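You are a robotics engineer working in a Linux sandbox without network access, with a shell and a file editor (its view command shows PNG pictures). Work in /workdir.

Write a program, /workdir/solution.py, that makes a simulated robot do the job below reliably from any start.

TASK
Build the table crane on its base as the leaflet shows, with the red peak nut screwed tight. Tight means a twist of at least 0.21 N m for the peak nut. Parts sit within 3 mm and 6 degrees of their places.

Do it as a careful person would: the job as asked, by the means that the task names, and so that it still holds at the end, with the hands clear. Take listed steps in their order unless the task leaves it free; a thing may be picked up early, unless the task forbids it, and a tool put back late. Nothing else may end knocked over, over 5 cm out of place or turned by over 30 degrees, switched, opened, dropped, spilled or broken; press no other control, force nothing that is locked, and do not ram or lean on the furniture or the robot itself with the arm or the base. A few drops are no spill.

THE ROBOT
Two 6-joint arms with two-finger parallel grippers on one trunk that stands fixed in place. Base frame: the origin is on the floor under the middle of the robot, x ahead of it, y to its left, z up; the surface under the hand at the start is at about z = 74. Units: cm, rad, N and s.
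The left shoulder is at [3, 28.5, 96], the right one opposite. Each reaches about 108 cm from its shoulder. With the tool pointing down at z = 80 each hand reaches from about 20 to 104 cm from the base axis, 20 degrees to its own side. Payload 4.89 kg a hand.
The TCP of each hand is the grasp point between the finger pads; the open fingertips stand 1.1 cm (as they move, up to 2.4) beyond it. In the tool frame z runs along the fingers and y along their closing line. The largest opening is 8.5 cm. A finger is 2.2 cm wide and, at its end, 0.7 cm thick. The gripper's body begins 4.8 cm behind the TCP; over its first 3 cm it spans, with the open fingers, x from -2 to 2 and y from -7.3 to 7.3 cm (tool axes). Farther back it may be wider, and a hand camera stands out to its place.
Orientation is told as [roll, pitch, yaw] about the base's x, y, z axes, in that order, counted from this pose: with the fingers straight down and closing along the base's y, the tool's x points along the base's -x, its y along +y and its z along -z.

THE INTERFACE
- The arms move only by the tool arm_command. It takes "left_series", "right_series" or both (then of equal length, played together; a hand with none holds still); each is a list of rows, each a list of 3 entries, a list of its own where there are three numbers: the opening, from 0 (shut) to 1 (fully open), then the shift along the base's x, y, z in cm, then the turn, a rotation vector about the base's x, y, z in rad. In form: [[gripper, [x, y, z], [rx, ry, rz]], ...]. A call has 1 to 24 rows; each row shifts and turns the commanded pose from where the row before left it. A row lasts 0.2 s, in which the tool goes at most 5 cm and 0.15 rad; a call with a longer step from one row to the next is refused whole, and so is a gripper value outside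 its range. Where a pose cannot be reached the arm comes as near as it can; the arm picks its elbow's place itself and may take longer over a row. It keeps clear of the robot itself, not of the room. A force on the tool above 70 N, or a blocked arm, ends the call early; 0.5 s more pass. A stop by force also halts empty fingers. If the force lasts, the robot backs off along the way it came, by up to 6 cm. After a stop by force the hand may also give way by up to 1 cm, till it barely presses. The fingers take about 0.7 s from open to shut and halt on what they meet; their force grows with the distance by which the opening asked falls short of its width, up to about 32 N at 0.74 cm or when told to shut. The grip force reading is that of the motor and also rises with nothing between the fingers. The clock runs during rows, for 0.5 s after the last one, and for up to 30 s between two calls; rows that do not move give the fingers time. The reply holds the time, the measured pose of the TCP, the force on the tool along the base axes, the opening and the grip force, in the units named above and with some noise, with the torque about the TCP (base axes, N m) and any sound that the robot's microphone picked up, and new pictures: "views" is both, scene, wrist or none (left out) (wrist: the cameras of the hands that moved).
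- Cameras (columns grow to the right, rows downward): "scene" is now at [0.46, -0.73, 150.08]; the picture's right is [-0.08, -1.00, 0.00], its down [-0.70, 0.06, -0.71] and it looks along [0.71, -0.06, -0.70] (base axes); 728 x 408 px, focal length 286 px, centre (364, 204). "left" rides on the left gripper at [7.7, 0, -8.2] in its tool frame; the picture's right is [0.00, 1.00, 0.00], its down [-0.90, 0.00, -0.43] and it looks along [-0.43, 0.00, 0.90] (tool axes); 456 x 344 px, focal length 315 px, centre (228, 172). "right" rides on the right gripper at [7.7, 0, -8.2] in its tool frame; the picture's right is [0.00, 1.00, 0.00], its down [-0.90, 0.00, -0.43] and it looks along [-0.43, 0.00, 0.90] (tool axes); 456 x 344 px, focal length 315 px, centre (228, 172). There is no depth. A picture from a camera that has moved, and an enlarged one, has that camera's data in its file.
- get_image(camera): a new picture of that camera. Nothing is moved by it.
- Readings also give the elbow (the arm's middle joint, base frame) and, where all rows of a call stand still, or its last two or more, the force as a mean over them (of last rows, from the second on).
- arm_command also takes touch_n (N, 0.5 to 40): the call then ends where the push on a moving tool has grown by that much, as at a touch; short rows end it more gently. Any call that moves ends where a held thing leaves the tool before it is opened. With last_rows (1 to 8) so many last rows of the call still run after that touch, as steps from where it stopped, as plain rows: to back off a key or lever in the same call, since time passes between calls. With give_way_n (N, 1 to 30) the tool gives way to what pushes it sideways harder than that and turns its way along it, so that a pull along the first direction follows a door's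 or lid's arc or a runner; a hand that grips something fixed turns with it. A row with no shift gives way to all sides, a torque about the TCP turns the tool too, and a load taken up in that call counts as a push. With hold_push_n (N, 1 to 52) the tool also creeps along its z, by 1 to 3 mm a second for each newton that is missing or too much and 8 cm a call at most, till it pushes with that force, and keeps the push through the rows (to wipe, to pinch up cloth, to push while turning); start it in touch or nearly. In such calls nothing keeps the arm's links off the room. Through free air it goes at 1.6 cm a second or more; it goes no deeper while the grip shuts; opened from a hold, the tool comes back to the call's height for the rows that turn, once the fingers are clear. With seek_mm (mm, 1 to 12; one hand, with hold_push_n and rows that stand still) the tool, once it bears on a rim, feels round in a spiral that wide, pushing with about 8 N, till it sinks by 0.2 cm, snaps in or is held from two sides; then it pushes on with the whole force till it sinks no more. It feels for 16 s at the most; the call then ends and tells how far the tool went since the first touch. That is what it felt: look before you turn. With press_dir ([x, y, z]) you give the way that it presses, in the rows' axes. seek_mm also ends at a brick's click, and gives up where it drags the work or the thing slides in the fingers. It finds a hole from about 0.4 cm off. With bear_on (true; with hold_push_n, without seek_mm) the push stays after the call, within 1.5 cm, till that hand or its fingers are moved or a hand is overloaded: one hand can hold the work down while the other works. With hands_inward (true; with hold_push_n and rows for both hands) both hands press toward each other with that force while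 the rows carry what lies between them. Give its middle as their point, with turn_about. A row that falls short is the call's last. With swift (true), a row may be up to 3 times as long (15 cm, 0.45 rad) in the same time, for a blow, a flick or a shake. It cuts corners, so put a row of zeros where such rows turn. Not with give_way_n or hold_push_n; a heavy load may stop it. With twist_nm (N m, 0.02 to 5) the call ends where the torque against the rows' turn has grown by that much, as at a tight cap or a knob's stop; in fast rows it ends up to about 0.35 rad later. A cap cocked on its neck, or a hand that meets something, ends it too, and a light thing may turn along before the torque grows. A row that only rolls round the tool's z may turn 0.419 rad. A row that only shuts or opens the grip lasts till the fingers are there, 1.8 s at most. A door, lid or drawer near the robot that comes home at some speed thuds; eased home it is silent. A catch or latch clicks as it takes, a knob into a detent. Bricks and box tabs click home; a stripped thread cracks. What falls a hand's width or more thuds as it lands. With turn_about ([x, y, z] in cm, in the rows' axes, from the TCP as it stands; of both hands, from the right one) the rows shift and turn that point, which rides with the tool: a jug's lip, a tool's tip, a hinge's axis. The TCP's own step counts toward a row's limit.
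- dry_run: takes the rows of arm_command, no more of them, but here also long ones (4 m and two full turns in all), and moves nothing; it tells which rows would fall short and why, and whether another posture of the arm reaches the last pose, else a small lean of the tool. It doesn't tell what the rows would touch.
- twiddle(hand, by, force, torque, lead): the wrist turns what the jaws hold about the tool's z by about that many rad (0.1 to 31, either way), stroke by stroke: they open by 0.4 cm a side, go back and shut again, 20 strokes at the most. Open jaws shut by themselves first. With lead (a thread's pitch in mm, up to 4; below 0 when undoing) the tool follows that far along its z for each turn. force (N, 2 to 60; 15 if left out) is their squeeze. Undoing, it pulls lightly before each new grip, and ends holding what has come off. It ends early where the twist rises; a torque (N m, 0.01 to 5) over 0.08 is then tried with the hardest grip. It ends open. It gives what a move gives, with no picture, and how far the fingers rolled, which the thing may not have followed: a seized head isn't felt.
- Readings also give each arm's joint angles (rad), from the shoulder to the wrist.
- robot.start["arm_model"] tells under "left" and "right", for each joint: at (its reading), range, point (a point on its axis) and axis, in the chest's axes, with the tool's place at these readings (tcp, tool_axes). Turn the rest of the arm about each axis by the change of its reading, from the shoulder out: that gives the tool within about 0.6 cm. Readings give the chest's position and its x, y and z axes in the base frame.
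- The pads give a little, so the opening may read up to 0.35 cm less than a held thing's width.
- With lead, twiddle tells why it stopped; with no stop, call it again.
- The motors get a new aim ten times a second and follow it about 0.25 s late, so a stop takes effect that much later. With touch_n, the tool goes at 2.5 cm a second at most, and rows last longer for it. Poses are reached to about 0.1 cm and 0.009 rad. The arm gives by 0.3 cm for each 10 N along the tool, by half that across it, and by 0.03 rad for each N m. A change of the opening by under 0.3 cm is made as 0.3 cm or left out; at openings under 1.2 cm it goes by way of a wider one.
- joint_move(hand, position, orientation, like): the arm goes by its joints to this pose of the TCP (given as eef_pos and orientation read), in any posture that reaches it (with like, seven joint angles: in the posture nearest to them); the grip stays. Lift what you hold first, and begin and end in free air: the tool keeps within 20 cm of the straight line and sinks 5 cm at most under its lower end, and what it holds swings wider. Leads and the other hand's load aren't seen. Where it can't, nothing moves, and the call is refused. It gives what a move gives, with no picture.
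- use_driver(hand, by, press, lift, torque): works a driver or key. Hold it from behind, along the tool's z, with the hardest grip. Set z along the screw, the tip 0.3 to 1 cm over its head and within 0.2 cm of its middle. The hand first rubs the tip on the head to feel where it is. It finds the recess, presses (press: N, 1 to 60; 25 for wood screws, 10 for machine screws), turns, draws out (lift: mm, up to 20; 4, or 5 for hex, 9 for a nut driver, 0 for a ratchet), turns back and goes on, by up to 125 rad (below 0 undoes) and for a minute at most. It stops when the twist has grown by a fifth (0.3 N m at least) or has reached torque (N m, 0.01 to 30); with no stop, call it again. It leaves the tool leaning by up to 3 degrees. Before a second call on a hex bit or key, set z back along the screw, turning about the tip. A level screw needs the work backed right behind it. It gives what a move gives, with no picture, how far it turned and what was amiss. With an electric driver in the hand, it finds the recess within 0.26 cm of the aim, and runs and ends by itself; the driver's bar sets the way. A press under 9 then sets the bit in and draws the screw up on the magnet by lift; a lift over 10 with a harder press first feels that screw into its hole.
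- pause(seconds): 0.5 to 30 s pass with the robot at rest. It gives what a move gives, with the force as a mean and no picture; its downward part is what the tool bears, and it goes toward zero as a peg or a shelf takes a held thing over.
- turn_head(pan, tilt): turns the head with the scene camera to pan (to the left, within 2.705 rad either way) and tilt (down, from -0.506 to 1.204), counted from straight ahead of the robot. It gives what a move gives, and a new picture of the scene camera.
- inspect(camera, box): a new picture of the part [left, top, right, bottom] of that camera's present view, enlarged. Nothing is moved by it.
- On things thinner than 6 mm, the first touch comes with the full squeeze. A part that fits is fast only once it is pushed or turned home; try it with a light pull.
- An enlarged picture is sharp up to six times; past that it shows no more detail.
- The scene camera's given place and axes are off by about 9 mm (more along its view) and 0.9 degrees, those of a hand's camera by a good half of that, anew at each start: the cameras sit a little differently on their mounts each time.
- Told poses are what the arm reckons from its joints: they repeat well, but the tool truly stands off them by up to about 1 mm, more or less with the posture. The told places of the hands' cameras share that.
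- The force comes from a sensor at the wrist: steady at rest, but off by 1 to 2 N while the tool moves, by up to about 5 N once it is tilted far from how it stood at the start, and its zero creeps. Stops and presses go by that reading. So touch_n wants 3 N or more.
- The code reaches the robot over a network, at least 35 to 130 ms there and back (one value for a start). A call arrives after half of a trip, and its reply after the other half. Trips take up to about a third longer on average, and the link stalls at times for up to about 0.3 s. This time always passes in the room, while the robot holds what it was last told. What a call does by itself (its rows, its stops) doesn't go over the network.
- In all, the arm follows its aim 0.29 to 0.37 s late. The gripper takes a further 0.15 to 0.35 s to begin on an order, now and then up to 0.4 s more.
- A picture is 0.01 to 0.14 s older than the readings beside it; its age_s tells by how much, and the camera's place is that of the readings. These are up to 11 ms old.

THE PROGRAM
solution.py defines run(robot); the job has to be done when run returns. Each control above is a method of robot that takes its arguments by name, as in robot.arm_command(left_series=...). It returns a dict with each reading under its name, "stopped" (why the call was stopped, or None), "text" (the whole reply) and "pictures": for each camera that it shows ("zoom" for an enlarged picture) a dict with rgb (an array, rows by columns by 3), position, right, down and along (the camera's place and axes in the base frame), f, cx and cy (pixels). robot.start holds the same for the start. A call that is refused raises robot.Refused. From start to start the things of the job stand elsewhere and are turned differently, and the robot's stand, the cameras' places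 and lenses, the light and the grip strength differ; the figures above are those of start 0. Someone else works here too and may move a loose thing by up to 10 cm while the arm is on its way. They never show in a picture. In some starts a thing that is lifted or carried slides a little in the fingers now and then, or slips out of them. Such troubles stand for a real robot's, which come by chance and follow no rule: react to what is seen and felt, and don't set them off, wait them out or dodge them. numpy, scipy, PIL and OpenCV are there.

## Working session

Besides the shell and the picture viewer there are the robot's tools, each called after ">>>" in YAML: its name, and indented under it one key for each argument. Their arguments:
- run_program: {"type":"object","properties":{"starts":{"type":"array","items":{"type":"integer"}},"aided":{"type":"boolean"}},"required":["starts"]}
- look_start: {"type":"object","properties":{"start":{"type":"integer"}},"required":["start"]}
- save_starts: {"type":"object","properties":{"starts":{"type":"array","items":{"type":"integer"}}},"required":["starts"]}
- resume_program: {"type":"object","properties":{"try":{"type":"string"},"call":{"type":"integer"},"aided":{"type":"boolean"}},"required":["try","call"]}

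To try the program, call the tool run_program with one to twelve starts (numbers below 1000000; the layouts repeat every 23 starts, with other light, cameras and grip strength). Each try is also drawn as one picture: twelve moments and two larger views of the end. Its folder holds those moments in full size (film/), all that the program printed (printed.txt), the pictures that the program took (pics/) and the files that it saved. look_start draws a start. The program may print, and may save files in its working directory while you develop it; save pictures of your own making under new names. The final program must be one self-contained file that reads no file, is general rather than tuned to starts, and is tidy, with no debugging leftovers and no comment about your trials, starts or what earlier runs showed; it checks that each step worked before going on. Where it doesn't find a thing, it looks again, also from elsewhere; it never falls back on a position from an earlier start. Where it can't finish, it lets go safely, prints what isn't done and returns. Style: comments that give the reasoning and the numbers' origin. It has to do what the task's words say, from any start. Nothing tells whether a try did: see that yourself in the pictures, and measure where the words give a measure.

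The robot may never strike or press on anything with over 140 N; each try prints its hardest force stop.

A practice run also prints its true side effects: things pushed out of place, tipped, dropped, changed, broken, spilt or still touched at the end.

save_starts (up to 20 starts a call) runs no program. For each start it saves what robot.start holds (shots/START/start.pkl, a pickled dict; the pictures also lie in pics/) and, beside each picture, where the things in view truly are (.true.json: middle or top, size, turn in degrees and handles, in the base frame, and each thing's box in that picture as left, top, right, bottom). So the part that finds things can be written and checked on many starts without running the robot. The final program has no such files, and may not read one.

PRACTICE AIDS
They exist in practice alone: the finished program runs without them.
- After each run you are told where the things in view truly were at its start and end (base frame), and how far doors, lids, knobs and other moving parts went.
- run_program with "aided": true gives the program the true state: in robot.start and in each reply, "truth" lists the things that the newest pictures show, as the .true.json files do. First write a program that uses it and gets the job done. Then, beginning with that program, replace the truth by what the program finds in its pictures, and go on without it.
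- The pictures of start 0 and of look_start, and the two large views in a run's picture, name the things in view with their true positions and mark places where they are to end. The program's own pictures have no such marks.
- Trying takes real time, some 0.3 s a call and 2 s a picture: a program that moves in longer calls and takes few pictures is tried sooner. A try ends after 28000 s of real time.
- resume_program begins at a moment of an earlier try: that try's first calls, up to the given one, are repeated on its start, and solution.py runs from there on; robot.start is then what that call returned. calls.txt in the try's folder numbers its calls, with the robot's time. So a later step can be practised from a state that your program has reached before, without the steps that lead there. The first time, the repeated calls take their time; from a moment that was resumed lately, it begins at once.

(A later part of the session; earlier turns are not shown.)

```bash
cd /workdir; cat src/a_head.py src/b_kit.py src/c_body.py
```

```text
"""Builds the table crane.

The hand cameras find the parts by fitting measured models of them to the
pictures.  A planner picks hand, grip and way for each part, and sets a part
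down for a new grip where one grip can't serve both ends.  Each part is looked
at before it is taken, in the hand above its place, and again once it is there.

Units are cm, rad and N.  A pose is a 4 x 4 matrix in the robot's base frame.
"""
import collections
import functools
import itertools
import math

import cv2
import numpy as np
from scipy.optimize import least_squares
from scipy.spatial import ConvexHull
from scipy.spatial.transform import Rotation

UP = np.array([0., 0., 1.])
DEG = math.pi / 180


def note(*a):
    pass


class Trouble(Exception):
    """A step went wrong; the text says how."""
    weight = 3    # how much of the patience with one step it uses up


class Changed(Trouble):
    """Something isn't where the plan has it."""
    weight = 1


class Dropped(Changed):
    def __init__(self, thing):
        super().__init__('the %s has left the fingers' % thing.shape.name)
        self.thing = thing


class Stuck(Trouble):
    """Trying again is unlikely to help."""
    weight = 15


def first(pair):
    return pair[0]


# ------------------------------------------------------------ rigid motions

def unit(v):
    v = np.asarray(v, float)
    return v / np.maximum(np.linalg.norm(v, axis=-1, keepdims=True), 1e-12)


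def length(v):
    return float(np.linalg.norm(v))


def turn(vector):
    """Rotation matrix of a rotation vector (or of a stack of them)."""
    return Rotation.from_rotvec(vector).as_matrix()


def turn_vector(R):
    return Rotation.from_matrix(R).as_rotvec()


def pose(p=(0, 0, 0), R=np.eye(3)):
    p, R = np.asarray(p, float), np.asarray(R, float)
    T = np.zeros(np.broadcast_shapes(p.shape[:-1], R.shape[:-2]) + (4, 4))
    T[..., :3, :3], T[..., :3, 3], T[..., 3, 3] = R, p, 1
    return T


def spin(angle):
    """Pose (or stack of poses) turned about z."""
    return pose(R=turn(np.multiply.outer(angle, UP)))


def inverse(T):
    R = np.swapaxes(T[..., :3, :3], -1, -2)
    return pose(-(R @ T[..., :3, 3:])[..., 0], R)


def apply(T, points):
    return np.asarray(points) @ np.swapaxes(T[..., :3, :3], -1, -2) + T[..., None, :3, 3]


def shifted(T, d):
    return pose(T[..., :3, 3] + d, T[..., :3, :3])


def turned_about(T, point, R):
    return pose(point) @ pose(R=R) @ pose(-np.asarray(point)) @ T


def apart(A, B):
    """Distance and angle between two poses."""
    return length(A[:3, 3] - B[:3, 3]), length(turn_vector(A[:3, :3].T @ B[:3, :3]))


def lean(T):
    """Angle between a pose's z axis and the vertical."""
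    return np.arccos(np.clip(T[..., 2, 2], -1, 1))


def swing(a, b):
    """The least rotation that takes the unit vector a to b."""
    axis = np.cross(a, b)
    if length(axis) < 1e-9:
        axis = np.cross(a, [.6, .8, 0])
    return turn(unit(axis) * math.acos(np.clip(np.dot(a, b), -1, 1)))


# ------------------------------------------------------------------ the kit

def outline(a, b, r, z):
    """Corners of a rectangle with half sides a, b and corner radius r, at height z."""
    if r >= max(a, b):
        t = (np.arange(24) + .5) * math.pi / 12
        xy = r * np.c_[np.cos(t), np.sin(t)]
    else:
        xy = []
        for k, (sx, sy) in enumerate([(1, 1), (-1, 1), (-1, -1), (1, -1)]):
            t = (k + np.linspace(0, 1, 4 if r else 1)) * math.pi / 2
            xy.append(np.c_[sx * (a - r) + r * np.cos(t), sy * (b - r) + r * np.sin(t)])
        xy = np.vstack(xy)
    return np.c_[xy, np.full(len(xy), float(z))]


def block(z0, z1, a, b, r=0.):
    return [(z0, a, b, r), (z1, a, b, r)]


def lathe(*rings):
    return [(z, r, r, r) for z, r in rings]


def spread(half, step):
    """Evenly spread values from -half to half, at most step apart."""
    return np.linspace(-half, half, int(math.ceil(2 * half / step - 1e-6)) + 1)


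def grid(*axes):
    return np.array(list(itertools.product(*axes)), float)


class Shape:
    """A kind of part: edges and colours for the cameras, solids and grips for the planner."""

    def __init__(self, name, turns, colour, step=.15):
        self.name, self.turns, self.colour, self.step = name, turns, colour, step
        # The motions that leave the part looking and fitting the same: so many turns about z.
        self.alike = spin(np.arange(turns) * 2 * math.pi / turns)
        self.round = turns > 4
        self.edges, self.pieces, self.hulls, self.prisms = [], [], [], []
        self.balls, self.faces = [], []

    def line(self, a, b, n1, n2, inner, weight=1.):
        """Sample points of an edge between two faces with the normals n1 and n2.  inner: how well it shows off the outline."""
        size = length(b - a)
        n = max(1, round(size / self.step))
        for t in (np.arange(n) + .5) / n:
            self.edges.append(np.r_[a + t * (b - a), (b - a) / size, n1, n2, inner, weight * size / n])

    def body(self, profile, at=(0, 0), colour=None, drawn=1., opaque=True):
        """A convex piece; profile lists (z, half x, half y, corner radius) from below.  drawn: how much its edges count."""
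        rings = [outline(a, b, r, z) + [*at, 0] for z, a, b, r in profile]
        sides = [unit(np.cross(np.roll(lo, -1, 0) - lo, hi - lo)) for lo, hi in zip(rings, rings[1:])]
        m = len(rings[0])
        if drawn:
            normals = [np.tile(-UP, (m, 1))] + sides + [np.tile(UP, (m, 1))]
            # A crease shows only by the light, and the less the flatter it is.
            for k, i in itertools.product(range(len(rings)), range(m)):
                n1, n2 = normals[k][i], normals[k + 1][i]
                self.line(rings[k][i], rings[k][(i + 1) % m], n1, n2, .6 * (1 - n1 @ n2), drawn)
                if k:
                    self.line(rings[k - 1][i], rings[k][i], sides[k - 1][i - 1], sides[k - 1][i], .6 * (m == 4), drawn)
        z0, z1 = profile[0][0], profile[-1][0]
        _, a, b, r = max(profile, key=lambda ring: ring[1])
        half, middle = np.array([a, b, (z1 - z0) / 2]), np.array([*at, (z0 + z1) / 2])
        self.prisms.append(np.r_[middle, half, r])
        # Balls that fill the piece stand for it while it is carried.
        size = np.clip(half.min(), .1, .7)
        for p in grid(*[spread(max(h - size, 0), 1.) for h in half]):
            if prism_distance(p, half, r) < -.6 * size:
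                self.balls.append(np.r_[middle + p, size + .1])
        corners = np.vstack(rings)
        self.pieces.append((corners, colour or self.colour))
        if opaque:
            self.hulls.append((np.unique(ConvexHull(corners).equations.round(5), axis=0), corners, colour or self.colour))
        return self

    def mark(self, ring, normal):
        """The edge of a hole or a mark in a flat face."""
        for p, q in zip(ring, np.roll(ring, -1, 0)):
            self.line(p, q, normal, normal, 1)
        return self

    def rim(self, z, a, b, r, at=(0, 0), normal=UP):
        return self.mark(outline(a, b, r, z) + [*at, 0], normal)

    def face(self, axis, middle, half, cost=0.):
        """A block (middle, half sizes) that the pads may take across the given axis."""
        self.faces.append((axis, np.array(middle, float), np.array(half, float), cost))
        return self

    def likest(self, T, other):
        """Of the poses that are alike to T, the one that is turned most like another."""
        poses = T @ self.alike
        return poses[(poses[:, :3, :3] * other[:3, :3]).sum((1, 2)).argmax()]

    def finish(self, weight_at, *downs, reversible=False):
        """downs: for each way in which the part can lie, its direction that then points down; the usual one first."""
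        self.edges, self.prisms, self.balls = np.reshape(self.edges, (-1, 14)), np.array(self.prisms), np.array(self.balls)
        corners = np.vstack([corners for corners, _ in self.pieces])
        self.corners = corners[ConvexHull(corners).vertices]
        self.middle = np.array(weight_at, float)
        self.radius = np.linalg.norm(self.corners - self.middle, axis=1).max()
        if reversible:
            self.alike = np.concatenate([self.alike, turned_about(self.alike, self.middle, turn([math.pi, 0, 0]))])
        # Quarter and half turns that leave about the same outline, so that a rough search can't tell them apart.
        low, high, self.lookalikes = corners.min(0), corners.max(0), [np.eye(4)]
        for R in Rotation.create_group('O').as_matrix():
            T = turned_about(np.eye(4), (low + high) / 2, R)
            new = all(apart(self.likest(T, other), other)[1] > .1 for other in self.lookalikes)
            if new and np.allclose(np.abs(R) @ (high - low), high - low, rtol=.2):
                self.lookalikes.append(T)
        self.grips = list_grips(self)
        self.rests = np.array([self.lowered(down) for down in unit(downs)])
        self.downs = -(self.rests[:, None] @ self.alike)[..., 2, :3]
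        return self

    def lowered(self, down):
        """The pose in which the part touches the plane z = 0, with this direction of it pointing down."""
        return pose((self.corners @ down).max() * UP, swing(down, -UP))

    def skin(self):
        """Points on the part's surface, about 0.25 cm apart."""
        points = []
        for *middle, a, b, c, r in self.prisms:
            cloud = grid(spread(a, .25), spread(b, .25), spread(c, .25))
            points.append(middle + cloud[np.abs(prism_distance(cloud, [a, b, c], r) + .08) < .13])
        return np.vstack(points)


def prism_distance(p, half, r):
    """Signed distance of points from an upright block with corner radius r, centred on 0."""
    q = np.abs(p) - half
    qx, qy, qz = q[..., 0] + r, q[..., 1] + r, q[..., 2]
    side = np.hypot(np.maximum(qx, 0), np.maximum(qy, 0)) + np.minimum(np.maximum(qx, qy), 0) - r
    return np.hypot(np.maximum(side, 0), np.maximum(qz, 0)) + np.minimum(np.maximum(side, qz), 0)


def make_kit():
    """The kit's parts, as measured in close-ups.  Each origin lies where the part bears on the one below."""
    x, y = np.eye(3)[:2]

    def spigot(z):
        return block(z, z + 1, 1.5, 1.5, .2) + [(z + 1.2, 1.3, 1.3, .1)]

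    base = Shape('base', 1, 'dark', .25).body(block(0, 1, 8, 6.5, .6))
    base.body(block(1, 1.6, 2.2, 2.2, .2), colour='orange').body(spigot(1.6), colour='orange')
    for at in grid((-5.8, 5.8), (-2.8, 2.8)):
        base.body(lathe((1, .3), (3.65, .3), (3.8, .2)), at, 'any')
    base.body(block(1, 1.01, 3.2, .15), (0, -6.2), 'yellow')
    base.face(0, (0, 0, 2.2), (1.5, 1.3, .4)).face(1, (0, 0, 2.2), (1.3, 1.5, .4)).finish((0, 0, .6), -UP)

    slab = Shape('slab', 2, 'stone').body(block(0, 1.6, 1.8, 4.5, .25))
    for at in ((0, -2.8), (0, 2.8)):
        slab.rim(0, .34, .34, .34, at, -UP).rim(1.6, .34, .34, .34, at)
    slab.face(0, (0, 0, .8), (1.8, 4.2, .8)).face(2, (0, 0, .8), (1.8, 4.2, .8), .5)
    slab.finish((0, 0, .8), -UP, x, y, reversible=True)

    mast = Shape('mast', 4, 'orange').body(block(0, 5.4, 2.2, 2.2, .2)).body(spigot(5.4)).rim(0, 1.55, 1.55, .2, normal=-UP)
    mast.face(0, (0, 0, 3.9), (2.2, 2, 1.5)).finish((0, 0, 3), -UP, x, UP)

    deck = Shape('deck', 1, 'black').body(block(0, 1.3, 2.2, 2.2, .2)).body(lathe((1.3, 2.68), (1.7, 2.68)))
    deck.body(block(1.8, 2.3, 2.2, 3.8, .1), (0, -1.6))
    deck.body(lathe((2.3, .4), (5.35, .4), (5.5, .3)), colour='any')
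    deck.body(lathe((2.3, .3), (3.7, .3), (3.8, .2)), (-1.4, 0), 'any')
    deck.body(block(2.3, 3.15, .7, .7, .15) + [(3.3, .55, .55, .1)], (0, -3.9))
    deck.face(0, (0, 0, 1.5), (2.68, .6, .2))
    deck.finish((0, -.5, 1.6), -UP, (.94, 0, -.33), (-.94, 0, -.33), (0, .94, -.33),
                (.86, 0, .51), (-.86, 0, .51), (0, .85, .53), (0, -.47, .88))

    jib = Shape('jib', 1, 'orange', .2).body(block(0, 2.2, 2.2, 1.5))
    jib.body(block(0, .4, 4.8, 1.8), (-7, 0)).body(block(.4, 1.2, 4, 1.8), (-7.8, 0))
    jib.body(block(0, 2.2, .2, 1.3), (15.9, 0)).body(block(0, 1, 1.5, 1.4), (17.5, 0))
    # The three chords are six-sided rods, which square bars match only roughly.
    for side, z in ((-1.1, .15), (1.1, .15), (0, 2.05)):
        jib.body(block(z - .15, z + .15, 6.75, .155), (8.95, side), drawn=.3)
    jib.body(block(0, 1.5, 6.75, .9), (8.95, 0), 'any', drawn=0, opaque=False)
    jib.rim(1.2, 1.55, 1.35, 0, (-5.7, 0)).rim(1.2, .65, 1.45, 0, (-8.95, 0)).rim(1.2, .65, 1.45, 0, (-10.75, 0))
    for at, top, r in ((0, 2.2, .45), (-1.4, 2.2, .34), (17.5, 1, .8)):
        jib.rim(top, r, r, r, (at, 0)).rim(0, r, r, r, (at, 0), -UP)
    jib.face(1, (0, 0, 1.1), (2.2, 1.5, 1.1)).finish((2, 0, .8), -UP, y, -y, UP)

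    nut = Shape('nut', 24, 'red', .1).body(lathe((0, .87), (.5, .87))).body(lathe((.5, 1.39), (1.6, 1.39)))
    nut.body(block(1.6, 3.6, .7, .7, .2), drawn=0, opaque=False)
    nut.body(lathe((3.6, 1), (3.8, 1), (4.4, .2))).rim(0, .45, .45, .45, normal=-UP)
    nut.face(1, (0, 0, 1.05), (.3, 1.39, .55)).finish((0, 0, 1.7), (.98, 0, .18), -UP)

    hook = Shape('hook', 24, 'yellow', .1).body(lathe((0, 1.2), (1.5, 1.2), (1.6, 1.1)))
    hook.body(lathe((-.9, .55), (-.7, .75), (0, .75))).body(lathe((-2.6, .11), (-.9, .11)), colour='any')
    hook.body(lathe((-3.8, .35), (-3.6, .55), (-2.8, .55), (-2.6, .35)))
    hook.body(lathe((-5, .5), (-3.8, .5)), colour='any', drawn=0, opaque=False)
    hook.face(1, (0, 0, .95), (.3, 1.2, .53)).finish((0, 0, .1), (.98, 0, -.17), UP)

    winch = Shape('winch', 2, 'blue', .1).body([(0, 1.4, 1.2, .1)] + block(.1, 1.2, 1.5, 1.3, .2))
    for side in (-1.15, 1.15):
        winch.body(block(1.2, 2.9, 1.1, .15) + [(3, 1.02, .07, 0)], (0, side))
    winch.body(block(1.3, 2.8, .7, 1), colour='any', drawn=0)
    winch.face(1, (0, 0, 2.1), (1.1, 1.3, .9)).face(0, (0, 0, .65), (1.5, 1.1, .55), .3)
    winch.finish((0, 0, 1.3), -UP, y, (.97, 0, .23), UP)

    cab = Shape('cab', 2, 'white', .1).body(block(0, 2.89, 1.5, 1.4, .25) + [(3, 1.39, 1.29, .14)])
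    cab.rim(0, .75, .75, .15, normal=-UP)
    for side in (1, -1):
        cab.mark(outline(1.03, .56, 0, 1.5 * side)[:, [2, 0, 1]] + 2.01 * UP, side * x)
        cab.mark(outline(1.13, .56, 0, 1.4 * side)[:, [0, 2, 1]] + 2.01 * UP, side * y)
    cab.face(0, (0, 0, 1.9), (1.5, 1.15, 1)).face(1, (0, 0, 1.9), (1.25, 1.4, 1)).finish((0, 0, 1.5), -UP, x, y, UP)

    weight = Shape('counterweight', 2, 'stone', .1)
    weight.body([(0, .52, 1.32, .05)] + block(.08, 2.92, .6, 1.4, .1) + [(3, .52, 1.32, .05)])
    weight.face(1, (0, 0, 2), (.5, 1.4, .9)).face(0, (0, 0, 2), (.6, 1.3, .9), .2)
    weight.finish((0, 0, 1.5), -UP, x, y, reversible=True)

    # The hook's stand is screwed to the table.
    stand = Shape('stand', 4, 'dark').body(block(0, 5.3, 2, 2, .4)).rim(5.3, .85, .85, .85).finish((0, 0, 2.65), -UP)
    # An A3 sheet, with a margin at its sides; it leans back by 16 degrees or a little more.
    leaflet = Shape('leaflet', 1, 'any').body(block(-1, 30, 1.5, 22.5), (1.5, 0), drawn=0).finish((1.5, 0, 15), -UP)
    return {s.name: s for s in (leaflet, base, mast, jib, deck, stand, slab, cab, winch, nut, hook, weight)}


# --------------------------------------------------------- the robot's body

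FULL_GAP = 8.53    # the gap that the fingers read when told to open fully
SLACK = .5         # room between each pad and the part as the fingers go round it
# Fingers straight down, closing along the base's y: the zero of the told orientations.
FINGERS_DOWN = np.diag([-1., 1., -1.])
CAMERA = np.array([7.7, 0, -8.2])    # in the tool frame


def fingertip(gap):
    """How far the tips stand beyond the TCP.  Each finger swings on a link of 5.7 cm."""
    return math.sqrt(5.7 ** 2 - (gap / 2 - .6) ** 2) - 3.28


def chain(a, b, radius, xs=(0,)):
    """Balls along a link from a to b, given as (y, z) in the tool frame."""
    steps = np.linspace(0, 1, int(math.dist(a, b) / (1.3 * radius)) + 2)
    return [(x, *(np.array(a) * (1 - t) + np.array(b) * t), radius) for t in steps for x in xs]


def pad_balls(gap):
    """Balls (x, y, z, radius) that fill both pads: 2.2 wide, 3.75 long, 0.7 thick at the end and 1 behind it."""
    y, tip = gap / 2, fingertip(gap)
    one = np.array(chain((y + .37, tip - .33), (y + .37, tip - .6), .37, (-.77, -.26, .26, .77))
                   + chain((y + .52, tip - 1.1), (y + .55, tip - 3.5), .52, (-.62, 0, .62)))
    return np.vstack([one, one * [1, -1, 1, 1]])


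def gripper_balls(gap):
    """Balls that fill the rest of the gripper, measured in side views of it."""
    y, tip = gap / 2, fingertip(gap)
    knuckle, corner = (y + .65, tip - 4.3), (y + 2.4, tip - 4.8)
    elbow = (5.4 + .11 * gap, -6.1 - .28 * gap)
    one = np.array(chain(knuckle, (1.3, -7.6), .65, (-1.3, 0, 1.3)) + chain(knuckle, corner, .7, (-.7, .7))
                   + chain(corner, elbow, .8, (-1, 0, 1)) + chain(elbow, (3, -8.3), .9))
    palm = [(x, y, -5.9, 1.15) for x in (-.9, .9) for y in (-1.5, 0, 1.5)] + [(0, -2, -8, 2.2), (0, 2, -8, 2.2)]
    barrel = [(2.3 * math.cos(t), 2.3 * math.sin(t), -11, 1.6) for t in np.arange(8) * math.pi / 4]
    barrel += [(0, 0, z, 4.2) for z in (-14, -17, -20)]
    cameras = [(8.3, 0, -9.5, 2.1), (5.5, 0, -11.3, 1.2)] + [(-4.3, y, z, 1.4) for y in (-.8, .8) for z in (-9, -11)]
    return np.vstack([one, one * [1, -1, 1, 1], palm, barrel, cameras])


class Grip:
    """A way to hold a part: the tool's pose in the part's frame."""

    def __init__(self, tool, width, cost):
        self.tool, self.width, self.cost = tool, width, cost
        self.pitch = math.acos(np.clip(-tool[2, 2], -1, 1))
        self.open = width + 2 * SLACK


def list_grips(shape):
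    """Grips on each pair of faces, from all sides and at several depths."""
    grips = []
    for axis, middle, half, cost in shape.faces:
        width, tip = 2 * half[axis], fingertip(2 * half[axis])
        spots = middle + grid(*[[0] if k == axis else spread(half[k] - .05, .12) for k in range(3)])
        # A good grip has 3.5 cm^2 of the face under the pads, or all of a smaller one.
        size = 4 * np.prod(half) / half[axis]
        enough = min(3.5 / size, 1)
        balls = np.vstack([pad_balls(width + 2 * SLACK), gripper_balls(width)])
        start = -UP if axis < 2 else np.array([1., 0, 0])
        # A half turn of the part stands in for a half turn of the hand.
        signs = (1,) if shape.turns > 1 and axis < 2 else (1, -1)
        for sign, angle in itertools.product(signs, np.arange(-170, 181, 10) * DEG):
            y = sign * np.eye(3)[axis]
            z = turn(angle * y) @ start
            R = np.c_[np.cross(y, z), y, z]
            # The small round parts need the pads off centre, to keep their corners off the table when tilted.
            slides = (0, -.35, .35) if shape.round and 25 * DEG < abs(angle) < 65 * DEG else (0,)
            for depth, slide in itertools.product((1.3, .9, .55, .25, 0, -.3), slides):
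                tool = pose(middle + R @ [slide, 0, depth - tip], R)
                local = apply(inverse(tool), spots)
                under = (np.abs(local[:, 0]) < 1.1) & (local[:, 2] < tip) & (local[:, 2] > tip - 3.75)
                share = min(under.mean() / enough, 1)
                if share < (.7 if size < 1.3 else .37):
                    continue
                points = apply(tool, balls[:, :3])
                if min((prism_distance(points - p[:3], p[3:6], p[6]) - balls[:, 3]).min() for p in shape.prisms) > .25:
                    # Seen along its axis, a round part doesn't show how it leans in the fingers.
                    blind = shape.round and abs(unit(apply(tool, [CAMERA])[0] - middle)[2]) > .9
                    grips.append(Grip(tool, width, cost + 1 - share + .05 * abs(depth - .9) + .1 * abs(slide) + .6 * blind))
    return grips


class Arm:
    """The arm's links, from the robot's own model.  The elbow stays up and the wrist points outward."""

    def __init__(self, start, side):
        model, chest = start['arm_model'][side], np.array(start['chest position'])
        root, shoulder, _, elbow, wrist1, wrist2, wrist3 = np.array(model['point']) + chest
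        across = np.array(model['axis'][1])
        self.root = root
        self.offsets = [(p - root) @ across for p in (shoulder, elbow, wrist2)]
        self.upper = length(np.cross(elbow - shoulder, across))
        self.fore = length(np.cross(wrist1 - elbow, across))
        z = np.array(model['tool_axes'][2])
        self.wrist = length(np.cross(wrist3 - wrist2, z))
        self.hand = (np.array(model['tcp']) + chest - wrist2) @ z
        self.roll_limit = model['range'][6][1] - .08

    def frame(self, p, z):
        """For tools at p pointing along z: the wrist's centre, the arm plane's normal, the wrist link's direction."""
        centre = p - self.hand * z
        d = centre - self.root
        far = np.maximum(np.hypot(d[:, 0], d[:, 1]), 20)
        heading = np.arctan2(d[:, 1], d[:, 0]) - np.arcsin(self.offsets[2] / far)
        across = np.c_[-np.sin(heading), np.cos(heading), 0 * heading]
        return centre, across, unit(np.cross(z, across))

    def rolls(self, T):
        """The last joint's angle: zero with the camera on the robot's side."""
        link = self.frame(T[:, :3, 3], T[:, :3, 2])[2]
        return np.arctan2((link * T[:, :3, 1]).sum(1), -(link * T[:, :3, 0]).sum(1))

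    def tools(self, p, z, roll):
        link = self.frame(p, z)[2]
        side = np.cross(link, z)
        c, s = np.cos(roll)[:, None], np.sin(roll)[:, None]
        return pose(p, np.stack([s * side - c * link, c * side + s * link, z], 2))

    def spare(self, T):
        """How much farther the arm could stretch; negative also where the wrist can't take the pose."""
        centre, across, link = self.frame(T[:, :3, 3], T[:, :3, 2])
        span = np.linalg.norm(centre - self.wrist * link - self.offsets[2] * across - self.root, axis=1)
        # Within 30 degrees of the plane's normal the wrist swings wildly for small turns of the tool.
        wrist_ok = (np.abs((T[:, :3, 2] * across).sum(1)) < .87) & (np.abs(self.rolls(T)) < self.roll_limit)
        return np.where(wrist_ok & (span > 25), self.upper + self.fore - span, -1.)

    def balls(self, T):
        """Centres (poses x balls x 3) and radii of balls that cover the arm from the elbow to the wrist."""
        centre, across, link = self.frame(T[:, :3, 3], T[:, :3, 2])
        second = centre - self.wrist * link
        first = second + (self.offsets[1] - self.offsets[2]) * across
        shoulder = self.root + self.offsets[1] * across
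        span = np.linalg.norm(first - shoulder, axis=1, keepdims=True)
        out = (first - shoulder) / span
        along = np.minimum((span ** 2 + self.upper ** 2 - self.fore ** 2) / (2 * span), self.upper)
        elbow = shoulder + along * out + np.sqrt(self.upper ** 2 - along ** 2) * np.cross(out, across)
        inward = unit(second - first)
        centres = [centre, centre - 2.5 * T[:, :3, 2], centre - 5 * link, second, second - 2.5 * link,
                   first - 2.5 * inward, first + 4 * inward, first + 8 * inward]
        centres += [first + t * (elbow - first) for t in np.linspace(0, 1, 10)]
        return np.stack(centres, 1), np.r_[np.full(8, 4.8), np.linspace(4.8, 5.5, 9), 7.5]
```

```bash
cd /workdir; cat src/d_world.py src/e_hand.py
```

```text
# ------------------------------------------------- the table and what is on it

class Step:
    """One part of the crane: its kind, the earlier part that takes it, and its place in that part's frame."""

    def __init__(self, name, on, at, depth, push):
        self.name, self.on, self.at = name, on, np.array(at, float)
        self.depth = depth    # how far it slides from the first possible touch to its seat
        self.push = push      # the force to seat it with; none beside the tower's axis, where 1 N would tip the tower


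# The leaflet's order.  The base is part 0; its x runs along the jib, its FRONT stripe is at -y.
# Winch, cab and hook share one picture.  The hook comes last of them, as it needs the others' weight to balance it.
STEPS = [Step('slab', 0, (5.8, 0, 1), 2.8, 12), Step('slab', 0, (-5.8, 0, 1), 2.8, 12),
         Step('slab', 0, (5.8, 0, 2.6), 1.2, 12), Step('slab', 0, (-5.8, 0, 2.6), 1.2, 12),
         Step('mast', 0, (0, 0, 1.6), 1.2, 12), Step('mast', 5, (0, 0, 5.4), 1.2, 10), Step('mast', 6, (0, 0, 5.4), 1.2, 10),
         Step('deck', 7, (0, 0, 5.4), 1.2, 10), Step('jib', 8, (0, 0, 2.3), 3.2, 8), Step('nut', 9, (0, 0, 2.2), 1, 3),
         Step('winch', 9, (-5.7, 0, .4), .8, 0), Step('cab', 8, (0, -3.9, 2.3), 1, 0), Step('hook', 9, (17.5, 0, 1), 5, 0),
         Step('counterweight', 9, (-8.95, 0, .4), .8, 0), Step('counterweight', 9, (-10.75, 0, .4), .8, 0)]
COUNTS = collections.Counter(['base', 'stand'] + [step.name for step in STEPS])
JIB, NUT = 9, 10    # their numbers in the crane
SEATED = .35        # under half of the shallowest fit's depth
THREAD = .75        # the nut meets its thread this far above its seat


def heading(T):
    return math.atan2(T[1, 0], T[0, 0])


def upright(T, z=None):
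    """A pose without its lean; at another height, if one is given."""
    return shifted(spin(heading(T)), np.r_[T[:2, 3], T[2, 3] if z is None else z])


def seat(step, below):
    """A step's pose on the part below: upright, whatever that part's slight lean."""
    return shifted(spin(heading(below)), apply(below, step.at[None])[0])


def last_turn(shape):
    """The number of the last step that could want a part of this kind."""
    return max(number for number, step in enumerate(STEPS, 1) if step.name == shape.name)


class Thing:
    """One part, where it is believed to be."""

    def __init__(self, shape, T, resting=True):
        self.shape, self.pose = shape, T
        self.resting = resting    # it lies flat on the table or in its place, as against leaning on something
        self.vague = False        # its pose is a guess, or a proper grip on it keeps failing

    @property
    def bottom(self):
        return apply(self.pose, self.shape.corners)[:, 2].min()

    @property
    def middle(self):
        return apply(self.pose, self.shape.middle[None])[0]

    @property
    def balls(self):
        return apply(self.pose, self.shape.balls[:, :3])[None], self.shape.balls[:, 3]


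class World:
    def __init__(self, table):
        self.table = table
        self.kit = make_kit()
        self.things = []
        self.crane = []                  # the base and the parts built on it, in order
        self.spots = np.zeros((0, 2))    # places on the table where a part may be set down

    def all(self, name):
        return [t for t in self.things if t.shape.name == name]

    def loose(self, name=None):
        return [t for t in self.things if t.shape.grips and t not in self.crane and name in (None, t.shape.name)]

    def others(self, *things):
        return [t for t in self.things if t not in things]

    def foreseen(self, base=None):
        """The whole crane as it will stand; on the base where it is, or on one at another pose."""
        parts = list(self.crane) if base is None else [Thing(self.kit['base'], base)]
        for step in STEPS[len(parts) - 1:]:
            parts.append(Thing(self.kit[step.name], seat(step, parts[step.on].pose)))
        return parts

    @property
    def step(self):
        """The step that comes next; None once all are done."""
        return STEPS[len(self.crane) - 1] if 0 < len(self.crane) <= len(STEPS) else None

    @property
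    def place(self):
        return seat(self.step, self.crane[self.step.on].pose)

    def adopt(self, thing):
        """Counts a part as built in, if it sits in the next step's place.  Gives whether it does."""
        name, place = thing.shape.name, self.place
        T = thing.shape.likest(thing.pose, place)
        aside, height = length(T[:2, 3] - place[:2, 3]), T[2, 3] - place[2, 3]
        askew = lean(T) if thing.shape.round else apart(T, place)[1]
        if name != self.step.name or askew > 5 * DEG or aside > SEATED or not -SEATED < height < SEATED + THREAD * (name == 'nut'):
            return False
        # The jib hangs a little askew until the nut is tight; the other parts sit level.
        thing.pose = T if name == 'jib' else upright(T, None if name == 'nut' else place[2, 3])
        thing.resting = True
        self.crane.append(thing)
        return True

    def lay(self, shape, T):
        """A loose part at T.  If that is about one of its rests on the table, it is set right on the table."""
        thing = Thing(shape, T)
        # A round part's rests are listed 15 degrees apart round its axis.
        flat = (shape.downs @ -T[2, :3]).max() > math.cos((9 if shape.round else 4) * DEG)
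        thing.resting = flat and abs(thing.bottom - self.table) < .35
        if thing.resting and lean(shape.likest(T, np.eye(4))) < 4 * DEG:
            thing.pose = upright(shape.likest(T, np.eye(4)))
        thing.pose = shifted(thing.pose, thing.resting * (self.table - thing.bottom) * UP)
        return thing

    def awkward(self):
        """The loose parts that lean or lie on something, or are where the crane is to stand; the topmost first."""
        crane = self.foreseen()
        things = [t for t in self.loose() if t.vague or not t.resting or self.part_room(t, crane[:last_turn(t.shape) + 1]) < .3]
        return sorted(things, key=lambda t: -t.bottom - .5 * t.middle[2])

    def shift(self, thing, T):
        """Gives a thing a new pose, and takes along what is built on it."""
        change, thing.pose = T @ inverse(thing.pose), T
        for step, part in zip(STEPS, self.crane[1:]):
            if self.crane[step.on] is thing:
                self.shift(part, change @ part.pose)

    def room(self, points, radii, things, floor=0.):
        """For each set of balls (sets x balls x 3), its least distance, up to 3 cm, from the things and from a floor over the table."""
        # The table's height is known best of all, so room above it counts double.
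        room = np.minimum(2 * (points[..., 2] - radii - self.table - np.reshape(floor, (-1, 1))) - .15, 3)
        for thing in things:
            near = np.linalg.norm(points - thing.middle, axis=-1) < thing.shape.radius + radii + 3
            if near.any():
                prisms = thing.shape.prisms
                local = apply(inverse(thing.pose), points[near])[:, None] - prisms[:, :3]
                distance = prism_distance(local, prisms[:, 3:6], prisms[:, 6]).min(1)
                room[near] = np.minimum(room[near], distance - np.broadcast_to(radii, near.shape)[near])
        return room.min(-1)

    def part_room(self, thing, things):
        return self.room(*thing.balls, things, -9)[0]

    def hand_room(self, arm, tools, gap, things, load=None, floor=0.):
        """The least room round the arm and its load (balls in the tool frame) for each tool pose."""
        if len(tools) > 200:
            return np.concatenate([self.hand_room(arm, tools[k:k + 200], gap, things, load, np.resize(floor, len(tools))[k:k + 200])
                                   for k in range(0, len(tools), 200)])
        # The farther from the pads, the less exact the model; the balls grow by that doubt.
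        balls = [pad_balls(gap), gripper_balls(gap) + [0, 0, 0, .25]]
        balls = np.vstack(balls if load is None else balls + [load])
        centres, radii = arm.balls(tools)
        points = np.concatenate([apply(tools, balls[:, :3]), centres], 1)
        return self.room(points, np.r_[balls[:, 3], radii + .7], things, floor)

    def blocks_view(self, tools, things):
        """For each tool pose, whether something stands between the hand's camera and the pads."""
        sight_line = np.linspace(CAMERA, [2, 0, 0], 9)
        return self.room(apply(tools, sight_line), np.full(9, .3), things) < .5


def carried(shape, tool_in_part):
    """The balls of a held part, in the tool frame."""
    return np.c_[apply(inverse(tool_in_part), shape.balls[:, :3]), shape.balls[:, 3]]


# ------------------------------------------------------------------- a hand

ROW_CM, ROW_RAD = 4.6, .138    # a little under what a row may do
EMPTY = .4                     # fingers that read less than this hold nothing


def line(A, B):
    """Poses from A to B, finely spaced, along a straight line and about one axis."""
    distance, angle = apart(A, B)
    t = np.linspace(0, 1, int(max(distance / .5, angle / .015)) + 2)[:, None]
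    R = turn(t * turn_vector(B[:3, :3] @ A[:3, :3].T)) @ A[:3, :3]
    return pose(A[:3, 3] * (1 - t) + B[:3, 3] * t, R)


def row_poses(leg, slow=1.):
    """Picks the rows' ends from finely spaced poses.  The first and last row are short: the arm lags and would cut corners."""
    turns = np.linalg.norm(turn_vector(leg[1:, :3, :3] @ np.swapaxes(leg[:-1, :3, :3], 1, 2)), axis=1)
    shifts = np.linalg.norm(np.diff(leg[:, :3, 3], axis=0), axis=1)
    clock = np.r_[0, np.cumsum(np.maximum(shifts / ROW_CM, turns / ROW_RAD) * slow + 1e-9)]
    if clock[-1] < .35:
        return leg[-1:]
    shares = np.r_[.35, np.ones(max(0, math.ceil(clock[-1] - .7))), .35]
    poses = []
    for at in np.interp(np.cumsum(shares) / shares.sum() * clock[-1], clock, np.arange(len(leg))):
        i = min(int(at), len(leg) - 2)
        A, B, t = leg[i], leg[i + 1], at - i
        poses.append(pose(A[:3, 3] * (1 - t) + B[:3, 3] * t, turn(t * turn_vector(B[:3, :3] @ A[:3, :3].T)) @ A[:3, :3]))
    return np.array(poses)


class Hand:
    def __init__(self, robot, side):
        self.robot, self.side = robot, side
        self.arm = Arm(robot.start, side)
        # Where it waits: beside its shoulder, high up, out of the other arm's way.
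        self.rest = self.arm.tools(np.array([[42, 48 if side == 'left' else -48, 108.]]), -UP[None], np.zeros(1))[0]
        self.opening = 1.
        self.holds = None    # the part in the fingers
        self.grip = None     # the tool's pose in that part's frame
        self.width = 0.      # the part's width between the pads
        self.origin = None   # the tool pose at which the part was taken
        self.offset = np.zeros(3)    # from its told position to the true one
        self.read(robot.start)
        picture = robot.start['pictures'][side]
        # Pixel centres lie half a pixel off the told coordinates.
        self.lens = picture['f'], np.array([picture['cx'], picture['cy']]) - .5, np.array(picture['rgb'].shape[1::-1])
        axes = Rotation.from_matrix(np.array([picture[k] for k in ('right', 'down', 'along')]).T).as_matrix()
        self.mount = inverse(self.tool) @ pose(picture['position'], axes)
        self.white = np.full(3, 150, np.float32)    # what the table's green last made of white

    def look(self):
        rgb = self.robot.get_image(camera=self.side)['pictures'][self.side]['rgb']
        return View(self, self.tool, self.gap).expose(rgb)

    def read(self, reply):
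        R = Rotation.from_euler('xyz', reply[self.side + '_orientation']).as_matrix()
        self.tool = pose(reply[self.side + '_eef_pos'] + self.offset, R @ FINGERS_DOWN)
        self.gap = reply[self.side + '_finger_gap']
        self.force = np.array(reply[self.side + '_wrist_force'])
        if self.holds:
            self.holds.pose = self.tool @ inverse(self.grip)
        return reply

    def rows(self, rows, **options):
        """Runs rows of (shift, turn); tells why they were stopped, if they were."""
        series = [[self.opening, [float(x) for x in shift], [float(x) for x in angle]] for shift, angle in rows]
        reply = self.read(self.robot.arm_command(**{self.side + '_series': series}, **options))
        if self.holds and (self.gap < EMPTY or 'left the tool' in (reply['stopped'] or '')):
            thing, self.holds = self.holds, None
            raise Dropped(thing)
        return reply['stopped']

    def follow(self, legs, slow=1., **options):
        """Moves along the legs.  A row of rest at the end lets the arm settle on its aim."""
        poses = np.concatenate([row_poses(leg, slow) for leg in legs] + [legs[-1][-1:]])
        before = np.concatenate([legs[0][:1], poses[:-1]])
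        rows = list(zip(poses[:, :3, 3] - before[:, :3, 3],
                        turn_vector(poses[:, :3, :3] @ np.swapaxes(before[:, :3, :3], 1, 2))))
        for part in np.array_split(np.arange(len(rows)), math.ceil(len(rows) / 24)):
            stopped = self.rows([rows[i] for i in part], **options)
            if stopped:
                return stopped
        return None

    def straight(self, T, slow=1., **options):
        return self.follow([line(self.tool, T)], slow, **options)

    @property
    def load(self):
        return carried(self.holds.shape, self.grip) if self.holds else None

    def set_gap(self, gap):
        """Sets the fingers and waits for them.  A gap of 0 grips with full force."""
        self.opening = min(gap / FULL_GAP, 1.)
        self.rows([(np.zeros(3), np.zeros(3))])
```

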